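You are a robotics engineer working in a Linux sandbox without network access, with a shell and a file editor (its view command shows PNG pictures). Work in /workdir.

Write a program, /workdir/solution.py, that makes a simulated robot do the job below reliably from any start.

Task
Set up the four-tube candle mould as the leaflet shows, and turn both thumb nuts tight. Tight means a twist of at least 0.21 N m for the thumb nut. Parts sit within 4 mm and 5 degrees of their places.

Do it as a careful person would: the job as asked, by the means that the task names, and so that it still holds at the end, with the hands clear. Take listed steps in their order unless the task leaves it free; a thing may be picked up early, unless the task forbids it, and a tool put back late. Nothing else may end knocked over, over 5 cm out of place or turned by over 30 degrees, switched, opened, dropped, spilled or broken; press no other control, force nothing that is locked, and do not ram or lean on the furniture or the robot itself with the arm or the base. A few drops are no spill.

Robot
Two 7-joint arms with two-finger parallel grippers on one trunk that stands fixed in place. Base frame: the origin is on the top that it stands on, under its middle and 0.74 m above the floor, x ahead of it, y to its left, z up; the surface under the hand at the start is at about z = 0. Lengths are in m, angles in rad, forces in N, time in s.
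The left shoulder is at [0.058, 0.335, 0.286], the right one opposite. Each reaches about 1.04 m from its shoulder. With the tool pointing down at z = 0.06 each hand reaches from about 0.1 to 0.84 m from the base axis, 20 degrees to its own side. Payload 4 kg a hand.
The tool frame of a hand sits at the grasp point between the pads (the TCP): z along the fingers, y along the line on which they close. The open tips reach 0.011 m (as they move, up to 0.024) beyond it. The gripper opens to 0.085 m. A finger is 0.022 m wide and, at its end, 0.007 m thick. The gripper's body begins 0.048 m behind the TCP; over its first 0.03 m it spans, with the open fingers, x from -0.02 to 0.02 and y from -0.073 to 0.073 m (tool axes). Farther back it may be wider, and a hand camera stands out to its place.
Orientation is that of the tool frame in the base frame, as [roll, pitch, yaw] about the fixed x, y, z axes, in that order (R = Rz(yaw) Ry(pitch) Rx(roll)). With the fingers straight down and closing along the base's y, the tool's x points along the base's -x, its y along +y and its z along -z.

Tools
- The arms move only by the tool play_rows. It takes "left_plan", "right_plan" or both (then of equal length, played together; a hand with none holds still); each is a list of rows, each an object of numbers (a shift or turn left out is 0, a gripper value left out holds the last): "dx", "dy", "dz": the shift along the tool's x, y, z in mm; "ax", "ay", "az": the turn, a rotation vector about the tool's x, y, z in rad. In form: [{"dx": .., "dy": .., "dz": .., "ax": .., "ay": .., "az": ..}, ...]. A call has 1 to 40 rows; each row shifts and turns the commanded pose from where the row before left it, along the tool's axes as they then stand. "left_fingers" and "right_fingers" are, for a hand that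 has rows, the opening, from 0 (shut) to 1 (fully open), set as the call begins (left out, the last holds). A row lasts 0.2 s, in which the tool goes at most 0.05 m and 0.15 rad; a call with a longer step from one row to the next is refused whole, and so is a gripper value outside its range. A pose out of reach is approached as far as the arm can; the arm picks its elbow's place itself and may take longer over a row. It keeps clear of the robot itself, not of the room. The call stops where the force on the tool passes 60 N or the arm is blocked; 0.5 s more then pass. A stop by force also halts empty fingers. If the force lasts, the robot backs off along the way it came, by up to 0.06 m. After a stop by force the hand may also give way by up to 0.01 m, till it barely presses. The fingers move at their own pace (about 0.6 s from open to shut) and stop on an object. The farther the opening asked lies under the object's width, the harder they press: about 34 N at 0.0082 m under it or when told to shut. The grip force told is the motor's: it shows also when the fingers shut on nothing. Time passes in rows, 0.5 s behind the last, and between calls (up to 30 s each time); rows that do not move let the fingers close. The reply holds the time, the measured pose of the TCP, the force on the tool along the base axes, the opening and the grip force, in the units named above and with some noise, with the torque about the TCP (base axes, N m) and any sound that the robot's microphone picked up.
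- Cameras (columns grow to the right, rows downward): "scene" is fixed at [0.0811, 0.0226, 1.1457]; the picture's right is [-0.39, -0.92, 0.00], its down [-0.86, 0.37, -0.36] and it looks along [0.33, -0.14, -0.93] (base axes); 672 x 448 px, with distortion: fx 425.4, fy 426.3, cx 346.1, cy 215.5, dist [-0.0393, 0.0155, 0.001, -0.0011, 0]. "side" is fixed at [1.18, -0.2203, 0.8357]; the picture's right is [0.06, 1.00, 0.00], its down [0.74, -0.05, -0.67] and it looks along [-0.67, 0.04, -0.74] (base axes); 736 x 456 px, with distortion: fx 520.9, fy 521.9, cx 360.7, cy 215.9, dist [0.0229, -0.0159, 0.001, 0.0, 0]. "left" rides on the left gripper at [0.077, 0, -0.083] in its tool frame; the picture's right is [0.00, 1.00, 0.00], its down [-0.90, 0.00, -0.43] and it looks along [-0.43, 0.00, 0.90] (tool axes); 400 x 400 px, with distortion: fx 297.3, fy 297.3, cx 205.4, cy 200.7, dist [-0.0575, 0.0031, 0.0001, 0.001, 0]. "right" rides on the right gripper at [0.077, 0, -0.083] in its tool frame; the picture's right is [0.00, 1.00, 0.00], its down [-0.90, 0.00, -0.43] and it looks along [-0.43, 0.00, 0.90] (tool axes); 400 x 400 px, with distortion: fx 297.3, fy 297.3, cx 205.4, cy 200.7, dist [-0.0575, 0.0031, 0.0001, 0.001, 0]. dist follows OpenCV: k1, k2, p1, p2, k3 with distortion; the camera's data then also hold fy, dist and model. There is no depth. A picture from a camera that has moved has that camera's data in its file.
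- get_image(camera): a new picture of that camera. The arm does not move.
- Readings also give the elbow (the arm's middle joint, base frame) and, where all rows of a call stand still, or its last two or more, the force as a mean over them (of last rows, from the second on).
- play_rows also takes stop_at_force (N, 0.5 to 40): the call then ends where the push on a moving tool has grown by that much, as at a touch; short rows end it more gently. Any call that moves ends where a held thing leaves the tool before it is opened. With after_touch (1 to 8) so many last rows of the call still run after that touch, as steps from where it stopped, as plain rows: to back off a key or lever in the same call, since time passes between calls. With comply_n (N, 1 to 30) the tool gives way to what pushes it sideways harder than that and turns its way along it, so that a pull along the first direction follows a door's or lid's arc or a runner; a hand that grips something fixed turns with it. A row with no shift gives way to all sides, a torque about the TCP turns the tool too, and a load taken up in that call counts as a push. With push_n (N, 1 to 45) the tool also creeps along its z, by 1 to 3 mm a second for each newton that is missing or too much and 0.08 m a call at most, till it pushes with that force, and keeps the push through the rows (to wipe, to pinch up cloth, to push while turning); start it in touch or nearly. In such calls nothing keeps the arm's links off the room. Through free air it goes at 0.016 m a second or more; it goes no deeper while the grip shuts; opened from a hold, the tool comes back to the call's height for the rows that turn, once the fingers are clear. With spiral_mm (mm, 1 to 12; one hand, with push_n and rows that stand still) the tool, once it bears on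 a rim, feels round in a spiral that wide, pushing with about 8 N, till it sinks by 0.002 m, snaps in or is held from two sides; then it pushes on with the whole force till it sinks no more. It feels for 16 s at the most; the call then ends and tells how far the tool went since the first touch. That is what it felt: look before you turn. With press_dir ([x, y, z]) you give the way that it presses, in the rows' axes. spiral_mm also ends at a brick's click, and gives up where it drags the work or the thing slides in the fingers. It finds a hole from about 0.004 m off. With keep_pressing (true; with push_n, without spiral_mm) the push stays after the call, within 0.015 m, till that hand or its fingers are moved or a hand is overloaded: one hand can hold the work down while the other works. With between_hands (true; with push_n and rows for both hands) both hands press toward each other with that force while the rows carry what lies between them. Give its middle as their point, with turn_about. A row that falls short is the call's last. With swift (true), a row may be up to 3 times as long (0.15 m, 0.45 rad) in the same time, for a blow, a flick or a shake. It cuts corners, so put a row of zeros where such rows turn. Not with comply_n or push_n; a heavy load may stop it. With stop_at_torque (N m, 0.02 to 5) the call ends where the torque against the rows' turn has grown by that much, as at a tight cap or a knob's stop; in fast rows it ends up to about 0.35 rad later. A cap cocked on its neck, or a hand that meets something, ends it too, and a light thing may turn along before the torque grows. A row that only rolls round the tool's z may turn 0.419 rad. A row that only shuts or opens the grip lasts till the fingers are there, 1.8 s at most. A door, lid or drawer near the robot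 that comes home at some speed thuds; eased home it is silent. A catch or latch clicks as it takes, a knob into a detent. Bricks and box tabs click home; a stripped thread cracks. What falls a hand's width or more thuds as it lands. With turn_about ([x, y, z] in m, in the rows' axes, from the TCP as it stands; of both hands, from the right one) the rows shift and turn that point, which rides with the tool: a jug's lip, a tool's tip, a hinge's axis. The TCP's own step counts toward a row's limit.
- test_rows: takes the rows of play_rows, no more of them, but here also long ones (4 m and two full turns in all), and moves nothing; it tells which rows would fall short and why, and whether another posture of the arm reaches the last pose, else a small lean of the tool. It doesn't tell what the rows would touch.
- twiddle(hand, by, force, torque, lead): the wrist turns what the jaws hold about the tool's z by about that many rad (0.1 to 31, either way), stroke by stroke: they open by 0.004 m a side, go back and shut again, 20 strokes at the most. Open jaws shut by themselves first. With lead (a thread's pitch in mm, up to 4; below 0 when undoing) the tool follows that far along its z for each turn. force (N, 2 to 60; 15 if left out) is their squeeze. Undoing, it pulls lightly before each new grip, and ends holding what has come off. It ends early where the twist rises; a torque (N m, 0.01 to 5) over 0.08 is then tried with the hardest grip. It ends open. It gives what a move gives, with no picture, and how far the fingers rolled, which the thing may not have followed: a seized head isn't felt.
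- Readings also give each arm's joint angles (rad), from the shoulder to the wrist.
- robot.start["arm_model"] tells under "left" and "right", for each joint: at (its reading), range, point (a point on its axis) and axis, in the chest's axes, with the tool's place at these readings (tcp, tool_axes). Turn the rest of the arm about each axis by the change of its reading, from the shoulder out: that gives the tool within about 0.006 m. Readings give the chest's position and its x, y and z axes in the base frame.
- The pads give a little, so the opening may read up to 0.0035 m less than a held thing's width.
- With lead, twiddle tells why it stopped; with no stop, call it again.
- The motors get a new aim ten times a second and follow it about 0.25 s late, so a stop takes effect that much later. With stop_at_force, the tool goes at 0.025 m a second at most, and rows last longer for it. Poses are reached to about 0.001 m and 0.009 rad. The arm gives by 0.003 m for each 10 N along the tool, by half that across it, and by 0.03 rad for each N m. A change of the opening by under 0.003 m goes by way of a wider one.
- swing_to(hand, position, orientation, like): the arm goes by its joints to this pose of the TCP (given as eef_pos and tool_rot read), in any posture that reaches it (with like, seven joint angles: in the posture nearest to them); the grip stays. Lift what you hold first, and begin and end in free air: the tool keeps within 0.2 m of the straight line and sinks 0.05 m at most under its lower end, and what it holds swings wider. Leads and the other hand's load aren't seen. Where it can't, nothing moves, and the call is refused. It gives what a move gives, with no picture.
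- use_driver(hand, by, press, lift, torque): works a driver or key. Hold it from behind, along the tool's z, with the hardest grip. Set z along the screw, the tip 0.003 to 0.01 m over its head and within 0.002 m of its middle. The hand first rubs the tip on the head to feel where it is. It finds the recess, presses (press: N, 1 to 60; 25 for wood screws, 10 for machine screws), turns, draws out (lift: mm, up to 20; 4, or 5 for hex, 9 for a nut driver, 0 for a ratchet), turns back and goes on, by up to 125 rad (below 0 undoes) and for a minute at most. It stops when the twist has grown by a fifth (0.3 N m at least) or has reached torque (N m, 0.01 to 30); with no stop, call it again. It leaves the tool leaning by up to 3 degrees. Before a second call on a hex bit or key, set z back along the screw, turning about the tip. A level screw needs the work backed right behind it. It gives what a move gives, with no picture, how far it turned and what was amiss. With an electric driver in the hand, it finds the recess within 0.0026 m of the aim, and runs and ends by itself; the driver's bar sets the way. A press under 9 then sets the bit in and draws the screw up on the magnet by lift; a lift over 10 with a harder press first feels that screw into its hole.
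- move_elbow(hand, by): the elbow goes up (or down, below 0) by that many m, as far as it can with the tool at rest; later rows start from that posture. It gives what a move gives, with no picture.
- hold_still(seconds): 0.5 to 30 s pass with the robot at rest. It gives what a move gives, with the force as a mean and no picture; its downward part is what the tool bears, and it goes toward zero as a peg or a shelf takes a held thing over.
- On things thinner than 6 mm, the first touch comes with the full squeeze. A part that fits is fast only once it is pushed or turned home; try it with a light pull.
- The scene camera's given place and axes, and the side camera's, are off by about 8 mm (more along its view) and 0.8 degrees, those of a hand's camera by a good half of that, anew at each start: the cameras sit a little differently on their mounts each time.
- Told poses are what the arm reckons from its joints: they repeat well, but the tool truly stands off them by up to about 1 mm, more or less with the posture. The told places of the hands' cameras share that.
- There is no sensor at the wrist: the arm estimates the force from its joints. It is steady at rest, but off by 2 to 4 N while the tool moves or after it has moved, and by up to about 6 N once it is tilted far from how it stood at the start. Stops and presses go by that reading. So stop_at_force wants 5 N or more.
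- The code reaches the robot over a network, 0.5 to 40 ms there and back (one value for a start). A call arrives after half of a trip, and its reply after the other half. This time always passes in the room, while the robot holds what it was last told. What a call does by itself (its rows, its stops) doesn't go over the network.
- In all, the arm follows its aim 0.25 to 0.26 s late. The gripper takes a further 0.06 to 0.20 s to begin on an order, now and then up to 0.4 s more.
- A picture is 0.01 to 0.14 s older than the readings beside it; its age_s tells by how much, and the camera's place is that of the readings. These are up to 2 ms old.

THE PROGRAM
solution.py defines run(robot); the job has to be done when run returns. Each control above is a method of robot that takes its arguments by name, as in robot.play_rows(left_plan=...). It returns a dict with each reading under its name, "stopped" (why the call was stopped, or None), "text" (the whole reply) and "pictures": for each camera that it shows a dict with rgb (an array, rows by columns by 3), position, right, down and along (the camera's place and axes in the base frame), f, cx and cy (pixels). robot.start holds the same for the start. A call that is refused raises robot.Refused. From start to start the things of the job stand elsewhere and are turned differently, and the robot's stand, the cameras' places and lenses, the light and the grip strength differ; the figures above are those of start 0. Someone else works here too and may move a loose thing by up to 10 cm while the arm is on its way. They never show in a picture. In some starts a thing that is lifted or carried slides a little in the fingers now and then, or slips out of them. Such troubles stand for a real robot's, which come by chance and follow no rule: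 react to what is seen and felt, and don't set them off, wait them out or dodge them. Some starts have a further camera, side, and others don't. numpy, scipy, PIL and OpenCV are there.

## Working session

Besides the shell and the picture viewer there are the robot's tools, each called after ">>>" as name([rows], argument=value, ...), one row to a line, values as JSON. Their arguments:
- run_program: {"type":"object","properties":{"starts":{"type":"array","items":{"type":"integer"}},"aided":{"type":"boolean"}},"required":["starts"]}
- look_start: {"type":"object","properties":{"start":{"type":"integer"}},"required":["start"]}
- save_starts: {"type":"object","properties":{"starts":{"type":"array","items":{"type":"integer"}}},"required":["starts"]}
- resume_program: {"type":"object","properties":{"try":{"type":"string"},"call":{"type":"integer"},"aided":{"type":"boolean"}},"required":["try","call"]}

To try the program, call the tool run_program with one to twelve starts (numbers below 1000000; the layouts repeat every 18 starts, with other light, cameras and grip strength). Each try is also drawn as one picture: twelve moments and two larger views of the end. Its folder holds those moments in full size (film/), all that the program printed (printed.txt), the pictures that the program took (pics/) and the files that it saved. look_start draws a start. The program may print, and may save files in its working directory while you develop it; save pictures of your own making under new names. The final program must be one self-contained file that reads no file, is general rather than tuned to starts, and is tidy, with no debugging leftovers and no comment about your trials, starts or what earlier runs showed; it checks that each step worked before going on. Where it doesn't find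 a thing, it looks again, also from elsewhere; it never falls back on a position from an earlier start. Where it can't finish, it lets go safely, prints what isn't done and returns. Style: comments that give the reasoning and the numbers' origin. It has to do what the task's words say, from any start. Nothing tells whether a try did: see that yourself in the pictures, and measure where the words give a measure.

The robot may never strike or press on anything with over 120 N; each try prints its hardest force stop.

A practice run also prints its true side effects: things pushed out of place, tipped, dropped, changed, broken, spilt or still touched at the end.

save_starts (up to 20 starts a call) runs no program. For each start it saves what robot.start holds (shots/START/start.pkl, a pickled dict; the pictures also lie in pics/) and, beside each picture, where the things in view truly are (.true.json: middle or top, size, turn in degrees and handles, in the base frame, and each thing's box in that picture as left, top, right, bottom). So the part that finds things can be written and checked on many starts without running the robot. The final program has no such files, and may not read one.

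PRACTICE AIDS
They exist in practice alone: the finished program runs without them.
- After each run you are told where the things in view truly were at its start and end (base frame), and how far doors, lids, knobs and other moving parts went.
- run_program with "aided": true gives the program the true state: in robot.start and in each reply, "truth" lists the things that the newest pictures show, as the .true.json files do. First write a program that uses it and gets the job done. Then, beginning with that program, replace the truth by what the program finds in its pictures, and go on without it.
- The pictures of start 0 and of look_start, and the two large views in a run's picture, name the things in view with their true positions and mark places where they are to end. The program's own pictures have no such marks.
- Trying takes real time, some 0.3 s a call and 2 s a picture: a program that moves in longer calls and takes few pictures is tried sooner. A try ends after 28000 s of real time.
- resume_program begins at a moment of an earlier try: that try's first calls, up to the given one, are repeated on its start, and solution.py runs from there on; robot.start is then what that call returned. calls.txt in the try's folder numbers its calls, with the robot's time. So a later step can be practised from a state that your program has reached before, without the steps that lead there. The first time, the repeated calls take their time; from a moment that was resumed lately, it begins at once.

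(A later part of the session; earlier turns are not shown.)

View /workdir/dev/leaf.png

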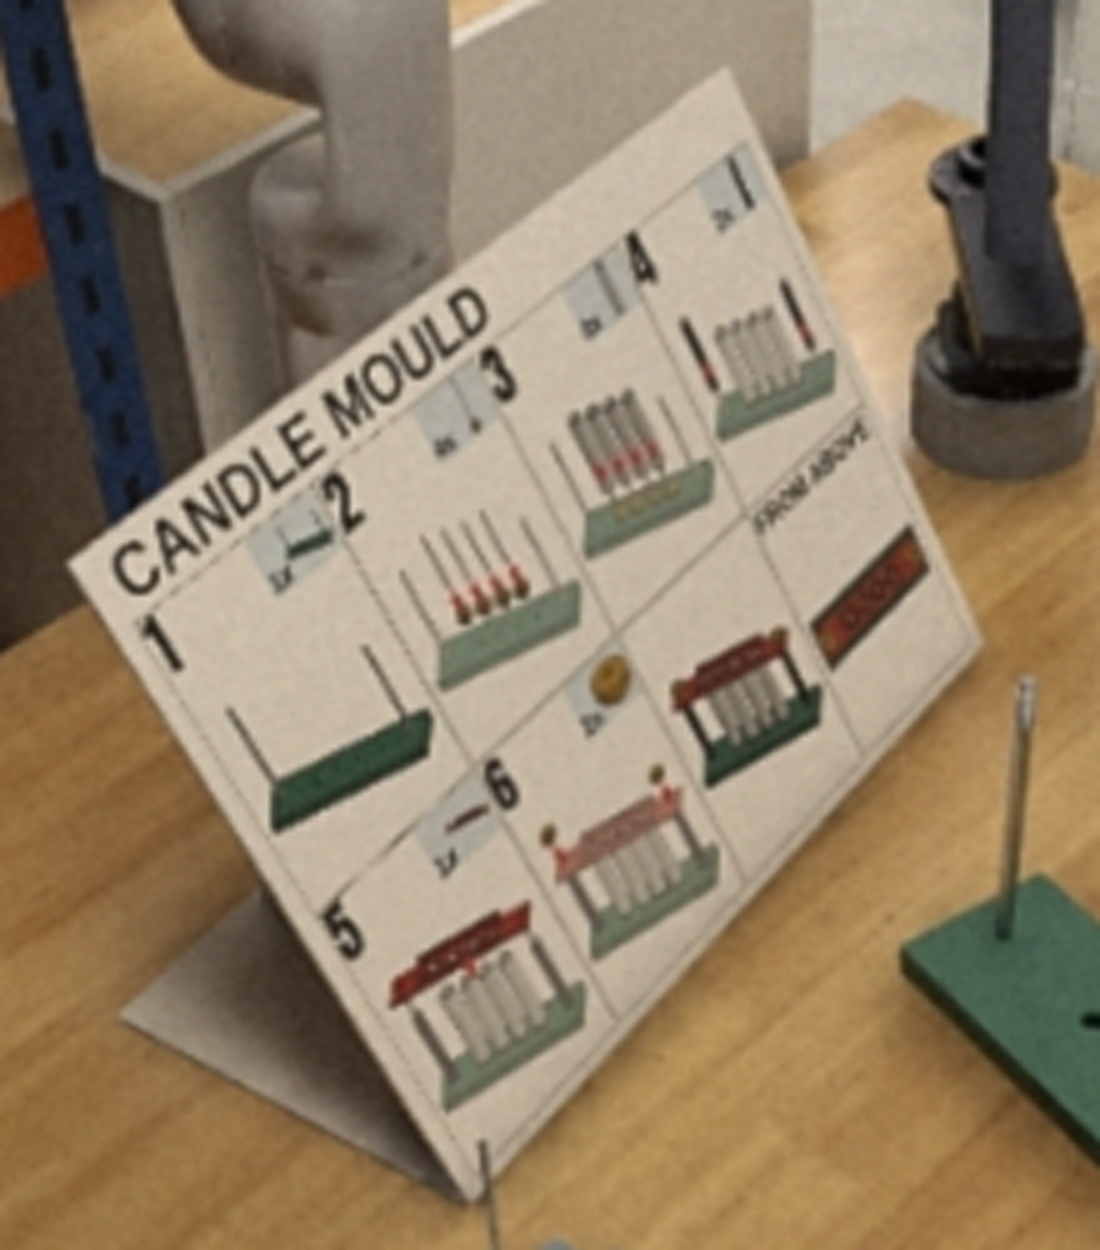

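View /workdir/dev/m0.png

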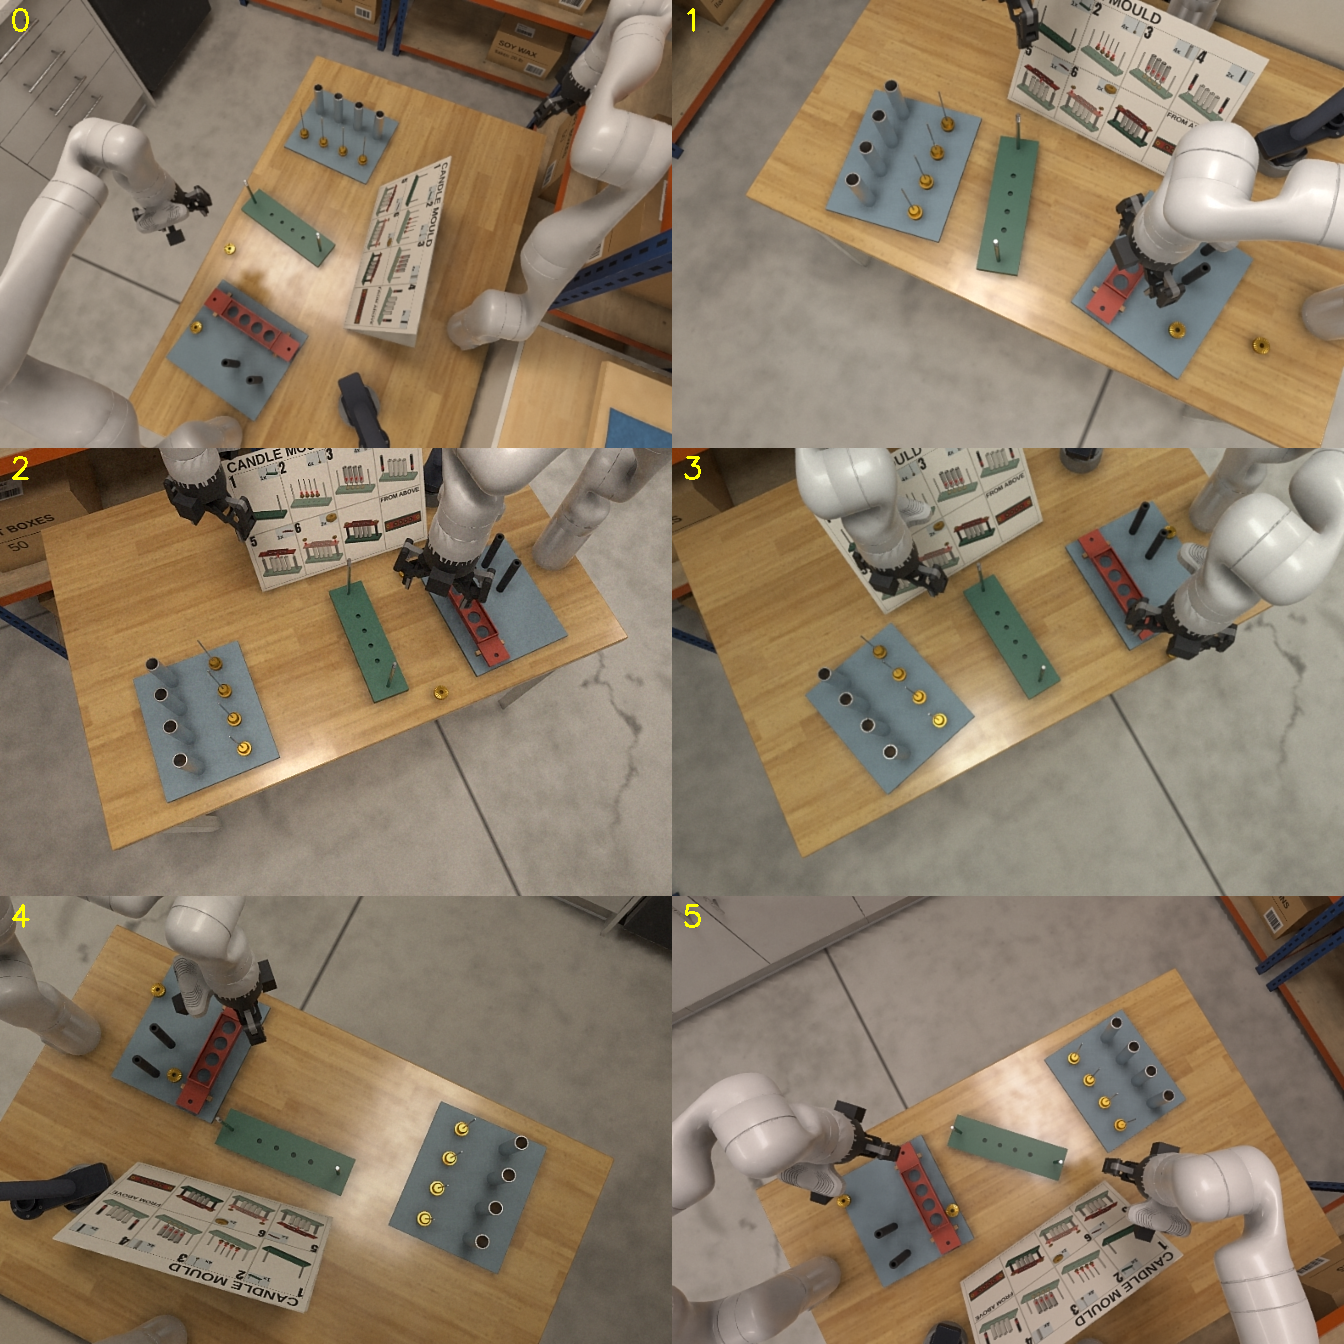

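View /workdir/dev/m1.png

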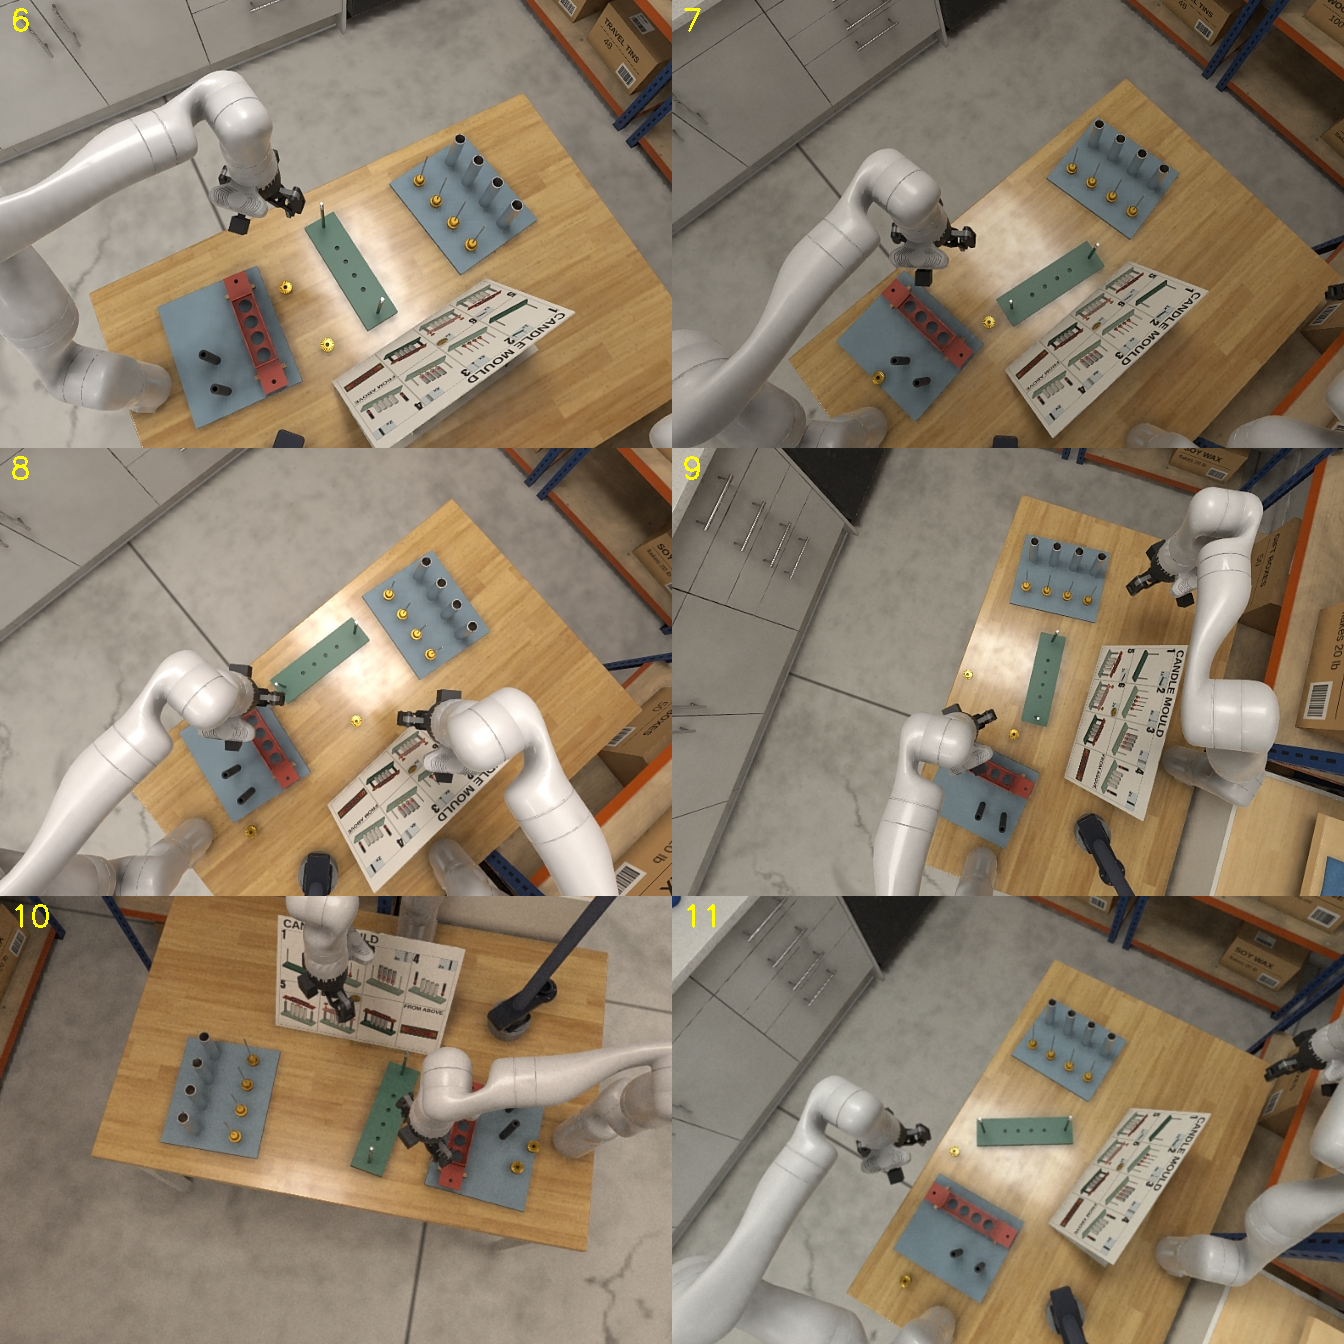

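View /workdir/dev/m2.png

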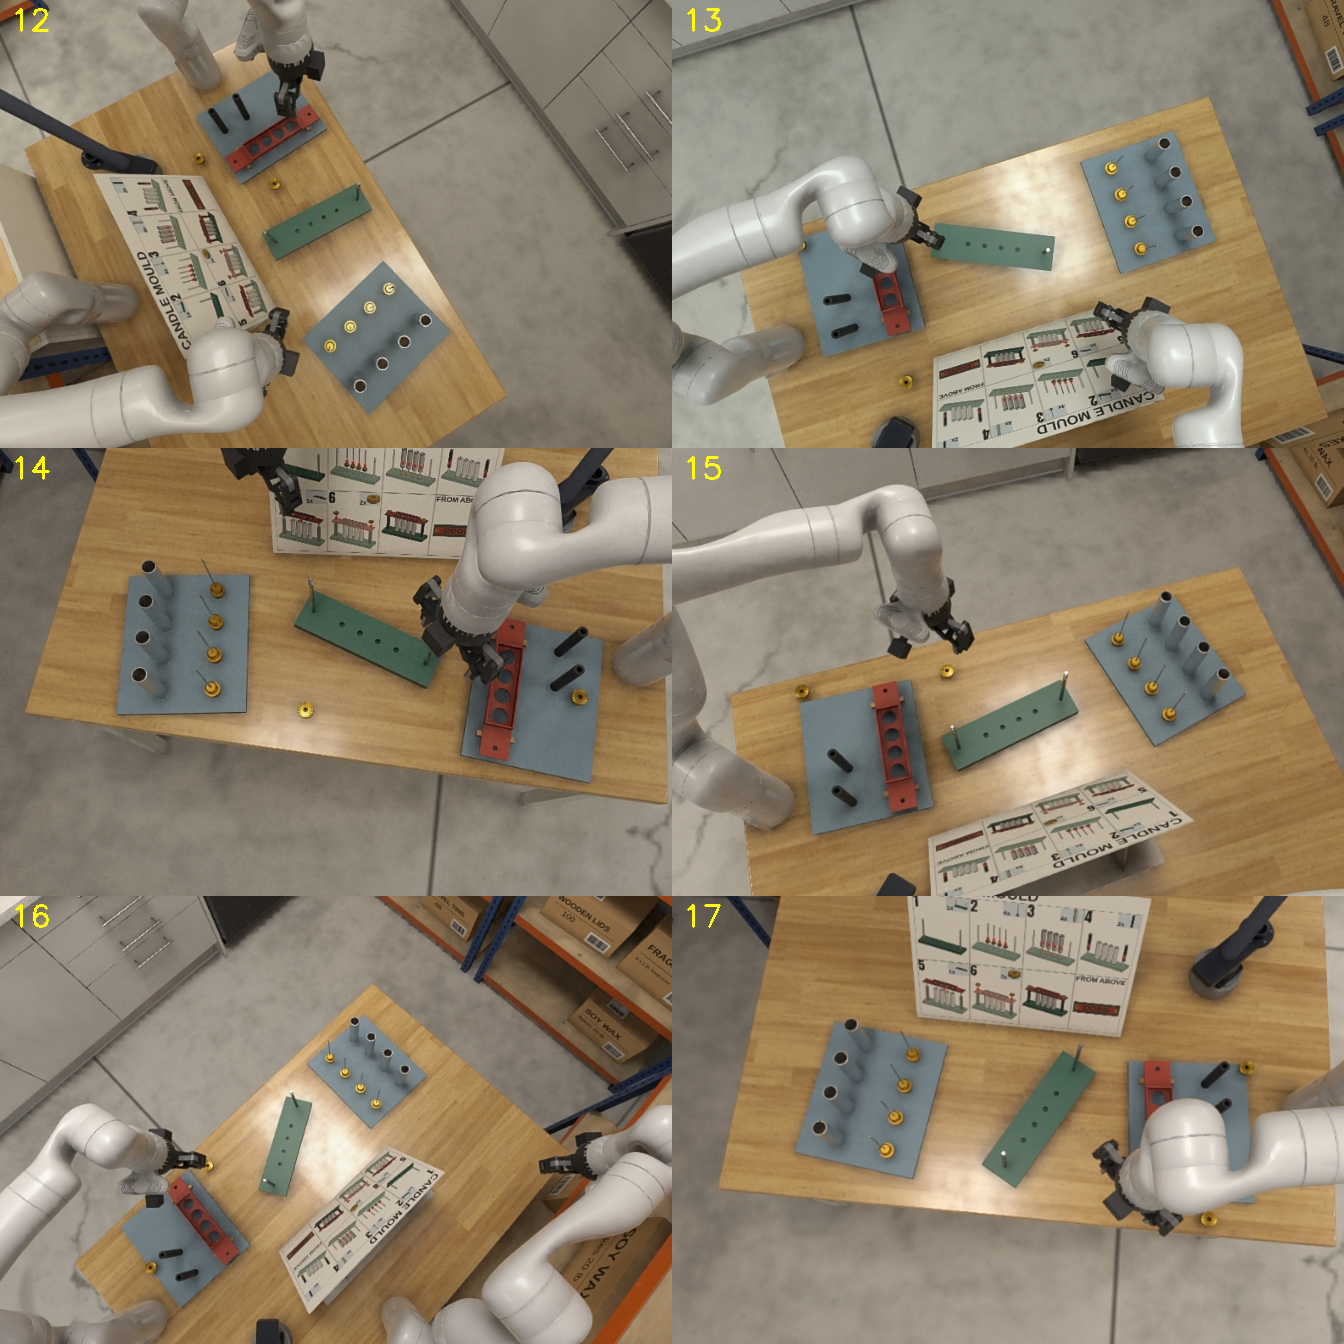

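```bash
cd /workdir; cat > dev/tab.py <<'E'
import json,glob
def truth(s):
    T={}
    for f in sorted(glob.glob(f'shots/{s}/pics/*.true.json')):
        for t in json.load(open(f))['things']:
            T[(t['name'],tuple(t.get('centre',t.get('top',[0]))))]=t
    return list(T.values())
if __name__=='__main__':
  for s in range(18):
    print('---',s)
    T=truth(s)
    names=sorted(set(t['name'] for t in T))
    for n in names:
        L=[t for t in T if t['name']==n]
        print('  ',n,L[0]['size'],[ (t['centre'][0],t['centre'][1],t['foot_top_z'][0],t['yaw']) for t in (L if len(L)<3 else [L[0],L[-1]])], [t['tilt'] for t in L if t['tilt']], [k for k in L[0] if k not in('name','centre','size','yaw','tilt','foot_top_z','box')] or '')
E
python3 dev/tab.py | cut -c1-170
```

```text
--- 0
   mould base [0.28, 0.08, 0.164] [(0.501, 0.004, 0.0, 31.0)] [] 
   mould tube [0.027, 0.027, 0.12] [(0.827, -0.22, 0.009, 131.0), (0.677, -0.349, 0.009, 131.0)] [] 
   pan board [0.24, 0.28, 0.023] [(0.246, 0.233, 0.0, 126.0)] [] 
   spacer sleeve [0.019, 0.019, 0.117] [(0.206, 0.247, 0.009, 126.0), (0.149, 0.206, 0.009, 126.0)] [] 
   stock carton [0.32, 0.3, 0.207] [(0.077, -0.789, 0.208, 136.0)] [] 
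   thumb nut [0.03, 0.03, 0.015] [(0.33, 0.315, 0.009, 170.0), (0.502, 0.174, 0.0, 146.0)] [] 
   top plate [0.27, 0.052, 0.018] [(0.284, 0.18, 0.021, -144.0)] [] 
   wick pin [0.029, 0.029, 0.144] [(0.762, -0.145, 0.011, 131.0), (0.612, -0.274, 0.011, 131.0)] [] 
--- 1
   mould base [0.28, 0.08, 0.164] [(0.552, -0.086, 0.0, -119.0)] [] 
   mould leaflet [0.42, 0.193, 0.265] [(0.264, -0.216, 0.0, 131.0)] [] 
   mould tube [0.027, 0.027, 0.12] [(0.811, -0.189, 0.009, 143.0), (0.693, -0.348, 0.009, 143.0)] [] 
   pan board [0.24, 0.28, 0.023] [(0.326, 0.159, 0.0, 123.0)] [] 
   spacer sleeve [0.019, 0.019, 0.117] [(0.286, 0.175, 0.009, 123.0), (0.227, 0.136, 0.009, 123.0)] [] 
   thumb nut [0.03, 0.03, 0.015] [(0.345, 0.254, 0.009, -131.0), (0.207, 0.335, 0.0, -157.0)] [] 
   top plate [0.27, 0.052, 0.018] [(0.361, 0.105, 0.021, -147.0)] [] 
   wick pin [0.029, 0.029, 0.144] [(0.731, -0.129, 0.011, 143.0), (0.613, -0.288, 0.011, 143.0)] [] 
--- 2
   mould base [0.28, 0.08, 0.164] [(0.447, 0.003, 0.0, -136.0)] [] 
   mould leaflet [0.42, 0.193, 0.265] [(0.215, -0.18, 0.0, 133.0)] [] 
   mould tube [0.027, 0.027, 0.12] [(0.842, -0.208, 0.009, 135.0), (0.702, -0.348, 0.009, 135.0)] [] 
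   pan board [0.24, 0.28, 0.023] [(0.25, 0.236, 0.0, 137.0)] [] 
   spacer sleeve [0.019, 0.019, 0.117] [(0.207, 0.241, 0.009, 137.0), (0.159, 0.19, 0.009, 137.0)] [] 
   thumb nut [0.03, 0.03, 0.015] [(0.252, 0.021, 0.0, 173.0), (0.499, 0.194, 0.0, -3.0)] [] 
   top plate [0.27, 0.052, 0.018] [(0.297, 0.191, 0.021, -133.0)] [] 
   wick pin [0.029, 0.029, 0.144] [(0.771, -0.138, 0.011, 135.0), (0.631, -0.278, 0.011, 135.0)] [] 
--- 3
   mould base [0.28, 0.08, 0.164] [(0.481, -0.025, 0.0, 48.0)] [] 
   mould leaflet [0.42, 0.193, 0.265] [(0.294, -0.245, 0.0, 140.0)] [] 
   mould tube [0.027, 0.027, 0.12] [(0.788, -0.162, 0.009, 150.0), (0.688, -0.333, 0.009, 150.0)] [] 
   spacer sleeve [0.019, 0.019, 0.117] [(0.209, 0.22, 0.009, 137.0), (0.161, 0.169, 0.009, 137.0)] [] 
   thumb nut [0.03, 0.03, 0.015] [(0.143, 0.249, 0.009, -139.0), (0.41, 0.324, 0.0, 70.0)] [] 
   top plate [0.27, 0.052, 0.018] [(0.299, 0.169, 0.021, -133.0)] [] 
   tube board [0.24, 0.28, 0.023] [(0.704, -0.228, 0.0, 150.0)] [] 
   wick pin [0.029, 0.029, 0.144] [(0.702, -0.112, 0.011, 150.0), (0.602, -0.282, 0.011, 150.0)] [] 
--- 4
   mould base [0.28, 0.08, 0.164] [(0.402, -0.057, 0.0, -41.0)] [] 
   mould tube [0.027, 0.027, 0.12] [(0.833, -0.2, 0.009, 137.0), (0.698, -0.345, 0.009, 137.0)] [] 
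   pan board [0.24, 0.28, 0.023] [(0.285, 0.234, 0.0, 136.0)] [] 
   spacer sleeve [0.019, 0.019, 0.117] [(0.243, 0.24, 0.009, 136.0), (0.194, 0.19, 0.009, 136.0)] [] 
   stock carton [0.32, 0.3, 0.207] [(0.077, -0.789, 0.208, 136.0)] [] 
   thumb nut [0.03, 0.03, 0.015] [(0.252, 0.362, 0.009, -144.0), (0.233, 0.17, 0.009, -56.0)] [] 
   top plate [0.27, 0.052, 0.018] [(0.332, 0.189, 0.021, -134.0)] [] 
   wick pin [0.029, 0.029, 0.144] [(0.76, -0.132, 0.011, 137.0), (0.625, -0.277, 0.011, 137.0)] [] 
--- 5
   mould base [0.28, 0.08, 0.164] [(0.475, -0.006, 0.0, 89.0)] [] 
   mould leaflet [0.42, 0.193, 0.265] [(0.243, -0.196, 0.0, 141.0)] [] 
   mould tube [0.027, 0.027, 0.12] [(0.807, -0.164, 0.009, 140.0), (0.68, -0.316, 0.009, 140.0)] [] 
   pan board [0.24, 0.28, 0.023] [(0.262, 0.192, 0.0, 135.0)] [] 
   spacer sleeve [0.019, 0.019, 0.117] [(0.219, 0.199, 0.009, 135.0), (0.17, 0.15, 0.009, 135.0)] [] 
   thumb nut [0.03, 0.03, 0.015] [(0.244, 0.329, 0.009, 99.0), (0.296, 0.076, 0.009, -4.0)] [] 
   top plate [0.27, 0.052, 0.018] [(0.307, 0.146, 0.021, -135.0)] [] 
   wick pin [0.029, 0.029, 0.144] [(0.73, -0.1, 0.011, 140.0), (0.603, -0.252, 0.011, 140.0)] [] 
--- 6
   mould base [0.28, 0.08, 0.164] [(0.438, 0.0, 0.0, -131.0)] [] 
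   mould tube [0.027, 0.027, 0.12] [(0.778, -0.155, 0.009, 143.0), (0.658, -0.312, 0.009, 143.0)] [] 
   pan board [0.24, 0.28, 0.023] [(0.197, 0.204, 0.0, 132.0)] [] 
   spacer sleeve [0.019, 0.019, 0.117] [(0.155, 0.214, 0.009, 132.0), (0.103, 0.167, 0.009, 132.0)] [] 
   stock carton [0.32, 0.3, 0.207] [(0.077, -0.789, 0.208, 136.0)] [] 
   thumb nut [0.03, 0.03, 0.015] [(0.353, 0.126, 0.0, 63.0), (0.261, -0.005, 0.0, 133.0)] [] 
   top plate [0.27, 0.052, 0.018] [(0.241, 0.156, 0.021, -138.0)] [] 
   wick pin [0.029, 0.029, 0.144] [(0.699, -0.094, 0.011, 143.0), (0.579, -0.251, 0.011, 143.0)] [] 
--- 7
   mould base [0.28, 0.08, 0.164] [(0.427, -0.09, 0.0, -54.0)] [] 
   mould tube [0.027, 0.027, 0.12] [(0.822, -0.194, 0.009, 145.0), (0.708, -0.356, 0.009, 145.0)] [] 
   pan board [0.24, 0.28, 0.023] [(0.26, 0.253, 0.0, 142.0)] [] 
   spacer sleeve [0.019, 0.019, 0.117] [(0.217, 0.255, 0.009, 142.0), (0.173, 0.2, 0.009, 142.0)] [] 
   stock carton [0.32, 0.3, 0.207] [(0.077, -0.789, 0.208, 136.0)] [] 
   thumb nut [0.03, 0.03, 0.015] [(0.174, 0.316, 0.009, 106.0), (0.32, 0.06, 0.0, 86.0)] [] 
   top plate [0.27, 0.052, 0.018] [(0.311, 0.213, 0.021, -128.0)] [] 
   wick pin [0.029, 0.029, 0.144] [(0.74, -0.136, 0.011, 145.0), (0.626, -0.298, 0.011, 145.0)] [] 
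--- 8
   mould base [0.28, 0.08, 0.164] [(0.547, 0.044, 0.0, 133.0)] [] 
   mould leaflet [0.42, 0.193, 0.265] [(0.258, -0.221, 0.0, 137.0)] [] 
   mould tube [0.027, 0.027, 0.12] [(0.802, -0.206, 0.009, 129.0), (0.648, -0.329, 0.009, 129.0)] [] 
   pan board [0.24, 0.28, 0.023] [(0.286, 0.223, 0.0, 128.0)] [] 
   spacer sleeve [0.019, 0.019, 0.117] [(0.245, 0.235, 0.009, 128.0), (0.19, 0.192, 0.009, 128.0)] [] 
   thumb nut [0.03, 0.03, 0.015] [(0.392, -0.066, 0.0, 45.0), (0.086, 0.183, 0.0, 27.0)] [] 
   top plate [0.27, 0.052, 0.018] [(0.326, 0.171, 0.021, -142.0)] [] 
   wick pin [0.029, 0.029, 0.144] [(0.74, -0.127, 0.011, 129.0), (0.585, -0.251, 0.011, 129.0)] [] 
--- 9
   mould base [0.28, 0.08, 0.164] [(0.464, -0.077, 0.0, 141.0)] [] 
   mould tube [0.027, 0.027, 0.12] [(0.824, -0.221, 0.009, 140.0), (0.699, -0.374, 0.009, 140.0)] [] 
   pan board [0.24, 0.28, 0.023] [(0.252, 0.241, 0.0, 128.0)] [] 
   spacer sleeve [0.019, 0.019, 0.117] [(0.21, 0.253, 0.009, 128.0), (0.155, 0.21, 0.009, 128.0)] [] 
   thumb nut [0.03, 0.03, 0.015] [(0.354, 0.079, 0.0, -1.0), (0.579, 0.127, 0.0, 90.0)] [] 
   top plate [0.27, 0.052, 0.018] [(0.292, 0.189, 0.021, -142.0)] [] 
   tube board [0.24, 0.28, 0.023] [(0.731, -0.272, 0.0, 140.0)] [] 
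   wick pin [0.029, 0.029, 0.144] [(0.747, -0.157, 0.011, 140.0), (0.621, -0.31, 0.011, 140.0)] [] 
--- 10
   mould base [0.28, 0.08, 0.164] [(0.406, 0.033, 0.0, 35.0)] [] 
   mould leaflet [0.42, 0.193, 0.265] [(0.281, -0.244, 0.0, 134.0)] [] 
   mould tube [0.027, 0.027, 0.12] [(0.804, -0.198, 0.009, 136.0), (0.667, -0.341, 0.009, 136.0)] [] 
   pan board [0.24, 0.28, 0.023] [(0.238, 0.218, 0.0, 130.0)] [] 
   spacer sleeve [0.019, 0.019, 0.117] [(0.197, 0.228, 0.009, 130.0), (0.143, 0.183, 0.009, 130.0)] [] 
   thumb nut [0.03, 0.03, 0.015] [(0.22, 0.308, 0.009, 79.0), (0.156, 0.291, 0.009, 68.0)] [] 
   top plate [0.27, 0.052, 0.018] [(0.28, 0.168, 0.021, -140.0)] [] 
   wick pin [0.029, 0.029, 0.144] [(0.732, -0.129, 0.011, 136.0), (0.595, -0.272, 0.011, 136.0)] [] 
--- 11
   mould base [0.28, 0.08, 0.164] [(0.5, -0.032, 0.0, 76.0)] [] 
   mould tube [0.027, 0.027, 0.12] [(0.822, -0.205, 0.009, 131.0), (0.673, -0.336, 0.009, 131.0)] [] 
   pan board [0.24, 0.28, 0.023] [(0.265, 0.223, 0.0, 135.0)] [] 
   spacer sleeve [0.019, 0.019, 0.117] [(0.223, 0.23, 0.009, 135.0), (0.173, 0.18, 0.009, 135.0)] [] 
   stock carton [0.32, 0.3, 0.207] [(0.077, -0.789, 0.208, 136.0)] [] 
   thumb nut [0.03, 0.03, 0.015] [(0.189, 0.389, 0.0, -29.0), (0.498, 0.18, 0.0, 143.0)] [] 
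   top plate [0.27, 0.052, 0.018] [(0.311, 0.177, 0.021, -135.0)] [] 
   wick pin [0.029, 0.029, 0.144] [(0.756, -0.13, 0.011, 131.0), (0.607, -0.261, 0.011, 131.0)] [] 
--- 12
   mould base [0.28, 0.08, 0.164] [(0.488, 0.0, 0.0, -137.0)] [] 
   mould leaflet [0.42, 0.193, 0.265] [(0.239, -0.173, 0.0, 137.0)] [] 
   mould tube [0.027, 0.027, 0.12] [(0.792, -0.173, 0.009, 148.0), (0.687, -0.341, 0.009, 148.0)] [] 
   spacer sleeve [0.019, 0.019, 0.117] [(0.219, 0.232, 0.009, 140.0), (0.173, 0.179, 0.009, 140.0)] [] 
   thumb nut [0.03, 0.03, 0.015] [(0.131, 0.084, 0.0, -90.0), (0.35, 0.068, 0.0, -44.0)] [] 
   top plate [0.27, 0.052, 0.018] [(0.311, 0.187, 0.021, -130.0)] [] 
   tube board [0.24, 0.28, 0.023] [(0.706, -0.236, 0.0, 148.0)] [] 
   wick pin [0.029, 0.029, 0.144] [(0.707, -0.12, 0.011, 148.0), (0.602, -0.289, 0.011, 148.0)] [] 
--- 13
   mould base [0.28, 0.08, 0.164] [(0.479, 0.008, 0.0, 111.0)] [] 
   mould leaflet [0.42, 0.193, 0.265] [(0.27, -0.206, 0.0, 134.0)] [] 
   mould tube [0.027, 0.027, 0.12] [(0.839, -0.225, 0.009, 136.0), (0.702, -0.367, 0.009, 136.0)] [] 
   pan board [0.24, 0.28, 0.023] [(0.265, 0.244, 0.0, 133.0)] [] 
   spacer sleeve [0.019, 0.019, 0.117] [(0.223, 0.253, 0.009, 133.0), (0.172, 0.204, 0.009, 133.0)] [] 
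   thumb nut [0.03, 0.03, 0.015] [(0.121, 0.041, 0.0, -24.0), (0.278, 0.407, 0.009, 95.0)] [] 
   top plate [0.27, 0.052, 0.018] [(0.31, 0.197, 0.021, -137.0)] [] 
   wick pin [0.029, 0.029, 0.144] [(0.768, -0.155, 0.011, 136.0), (0.63, -0.297, 0.011, 136.0)] [] 
--- 14
   mould base [0.28, 0.08, 0.164] [(0.448, -0.02, 0.0, 117.0)] [] 
   mould leaflet [0.42, 0.193, 0.265] [(0.264, -0.225, 0.0, 141.0)] [] 
   mould tube [0.027, 0.027, 0.12] [(0.822, -0.17, 0.009, 144.0), (0.707, -0.331, 0.009, 144.0)] [] 
   spacer sleeve [0.019, 0.019, 0.117] [(0.224, 0.266, 0.009, 131.0), (0.171, 0.221, 0.009, 131.0)] [] 
   thumb nut [0.03, 0.03, 0.015] [(0.626, 0.02, 0.0, -58.0), (0.206, 0.309, 0.009, 6.0)] [] 
   top plate [0.27, 0.052, 0.018] [(0.308, 0.207, 0.021, -139.0)] [] 
   tube board [0.24, 0.28, 0.023] [(0.732, -0.227, 0.0, 144.0)] [] 
   wick pin [0.029, 0.029, 0.144] [(0.741, -0.111, 0.011, 144.0), (0.625, -0.272, 0.011, 144.0)] [] 
--- 15
   mould base [0.28, 0.08, 0.164] [(0.435, -0.01, 0.0, -34.0)] [] 
   mould tube [0.027, 0.027, 0.12] [(0.802, -0.176, 0.009, 148.0), (0.698, -0.344, 0.009, 148.0)] [] 
   pan board [0.24, 0.28, 0.023] [(0.236, 0.224, 0.0, 132.0)] [] 
   spacer sleeve [0.019, 0.019, 0.117] [(0.193, 0.233, 0.009, 132.0), (0.142, 0.185, 0.009, 132.0)] [] 
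   stock carton [0.32, 0.3, 0.207] [(0.077, -0.789, 0.208, 136.0)] [] 
   thumb nut [0.03, 0.03, 0.015] [(0.473, 0.169, 0.0, 20.0), (0.281, 0.416, 0.0, 52.0)] [] 
   top plate [0.27, 0.052, 0.018] [(0.279, 0.176, 0.021, -138.0)] [] 
   wick pin [0.029, 0.029, 0.144] [(0.717, -0.123, 0.011, 148.0), (0.613, -0.291, 0.011, 148.0)] [] 
--- 16
   mould base [0.28, 0.08, 0.164] [(0.518, -0.025, 0.0, 165.0)] [] 
   mould tube [0.027, 0.027, 0.12] [(0.848, -0.228, 0.009, 133.0), (0.703, -0.362, 0.009, 133.0)] [] 
   pan board [0.24, 0.28, 0.023] [(0.27, 0.251, 0.0, 131.0)] [] 
   spacer sleeve [0.019, 0.019, 0.117] [(0.228, 0.26, 0.009, 131.0), (0.175, 0.214, 0.009, 131.0)] [] 
   stock carton [0.32, 0.3, 0.207] [(0.077, -0.789, 0.208, 136.0)] [] 
   thumb nut [0.03, 0.03, 0.015] [(0.19, 0.331, 0.009, -90.0), (0.463, 0.197, 0.0, 121.0)] [] 
   top plate [0.27, 0.052, 0.018] [(0.313, 0.202, 0.021, -139.0)] [] 
   wick pin [0.029, 0.029, 0.144] [(0.781, -0.154, 0.011, 133.0), (0.635, -0.288, 0.011, 133.0)] [] 
--- 17
   mould base [0.28, 0.08, 0.164] [(0.478, 0.0, 0.0, 15.0)] [] 
   mould tube [0.027, 0.027, 0.12] [(0.81, -0.215, 0.009, 128.0), (0.654, -0.337, 0.009, 128.0)] [] 
   pan board [0.24, 0.28, 0.023] [(0.266, 0.207, 0.0, 139.0)] [] 
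   spacer sleeve [0.019, 0.019, 0.117] [(0.223, 0.212, 0.009, 139.0), (0.177, 0.159, 0.009, 139.0)] [] 
   stock carton [0.32, 0.3, 0.207] [(0.077, -0.789, 0.208, 136.0)] [] 
   thumb nut [0.03, 0.03, 0.015] [(0.359, 0.355, 0.0, 11.0), (0.094, 0.187, 0.009, -48.0)] [] 
   top plate [0.27, 0.052, 0.018] [(0.315, 0.165, 0.021, -131.0)] [] 
   wick pin [0.029, 0.029, 0.144] [(0.748, -0.136, 0.011, 128.0), (0.592, -0.258, 0.011, 128.0)] [] 
```

>>> look_start(start=6)

```text
clock: 0.0
left_eef_pos: [0.4313, 0.1613, 0.3061]
left_tool_rot: [-3.142, 0.0, -3.14]
left_ft_force: [0.0, 0.0, 0.0]
left_moment: [0.0, 0.0, 0.0]
left_finger_gap: 0.0853
left_grasp_force: 0.0
left_joint angles: [-0.124, 0.335, -0.756, 1.555, 0.234, 1.346, 2.484]
left_elbow: [0.192, 0.354, 0.6849]
right_eef_pos: [0.3887, -0.6707, 0.3418]
right_tool_rot: [-3.141, 0.0, -3.142]
right_ft_force: [0.0, 0.0, 0.0]
right_moment: [0.0, 0.0, 0.0]
right_finger_gap: 0.0853
right_grasp_force: 0.0
right_joint angles: [-0.579, 0.396, 0.36, 1.265, -0.136, 1.504, -2.218]
right_elbow: [0.1941, -0.425, 0.673]
chest position: [-0.0003, 0.0001, 0.2858]
chest axes: [[1.0, 0.0, 0.0], [0.0, 1.0, 0.0], [0.0, 0.0, 1.0]]
pictures: runs/002_start6/pics/000_scene.png, runs/002_start6/pics/000_right.png, runs/002_start6/pics/000_left.png, runs/002_start6/pics/000_side.png
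```

View /workdir/runs/002_start6/pics/000_side.png

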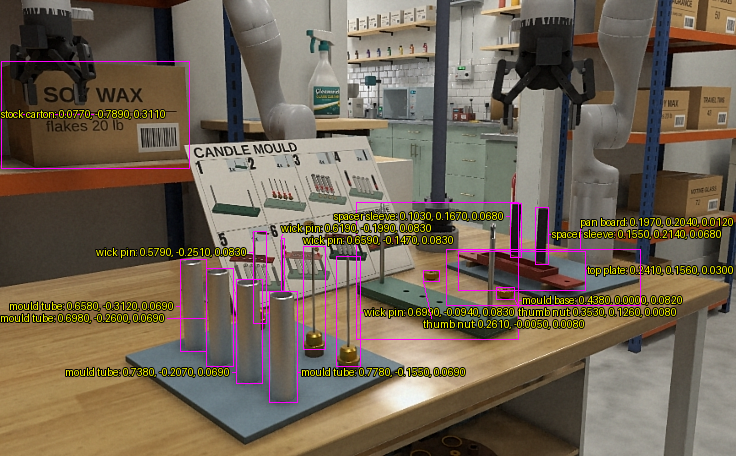

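```bash
cd /workdir; python3 -c "
import pickle,cv2
d=pickle.load(open('shots/6/start.pkl','rb'))
im=d['pictures']['side']['rgb'][...,::-1]
cv2.imwrite('dev/a.png',cv2.resize(im[100:400,80:650],None,fx=3,fy=3,interpolation=cv2.INTER_CUBIC))
d=pickle.load(open('shots/2/start.pkl','rb'))
im=d['pictures']['side']['rgb'][...,::-1]
cv2.imwrite('dev/b.png',cv2.resize(im,None,fx=2.3,fy=2.3,interpolation=cv2.INTER_CUBIC))
"
```

```text
(no output)
```

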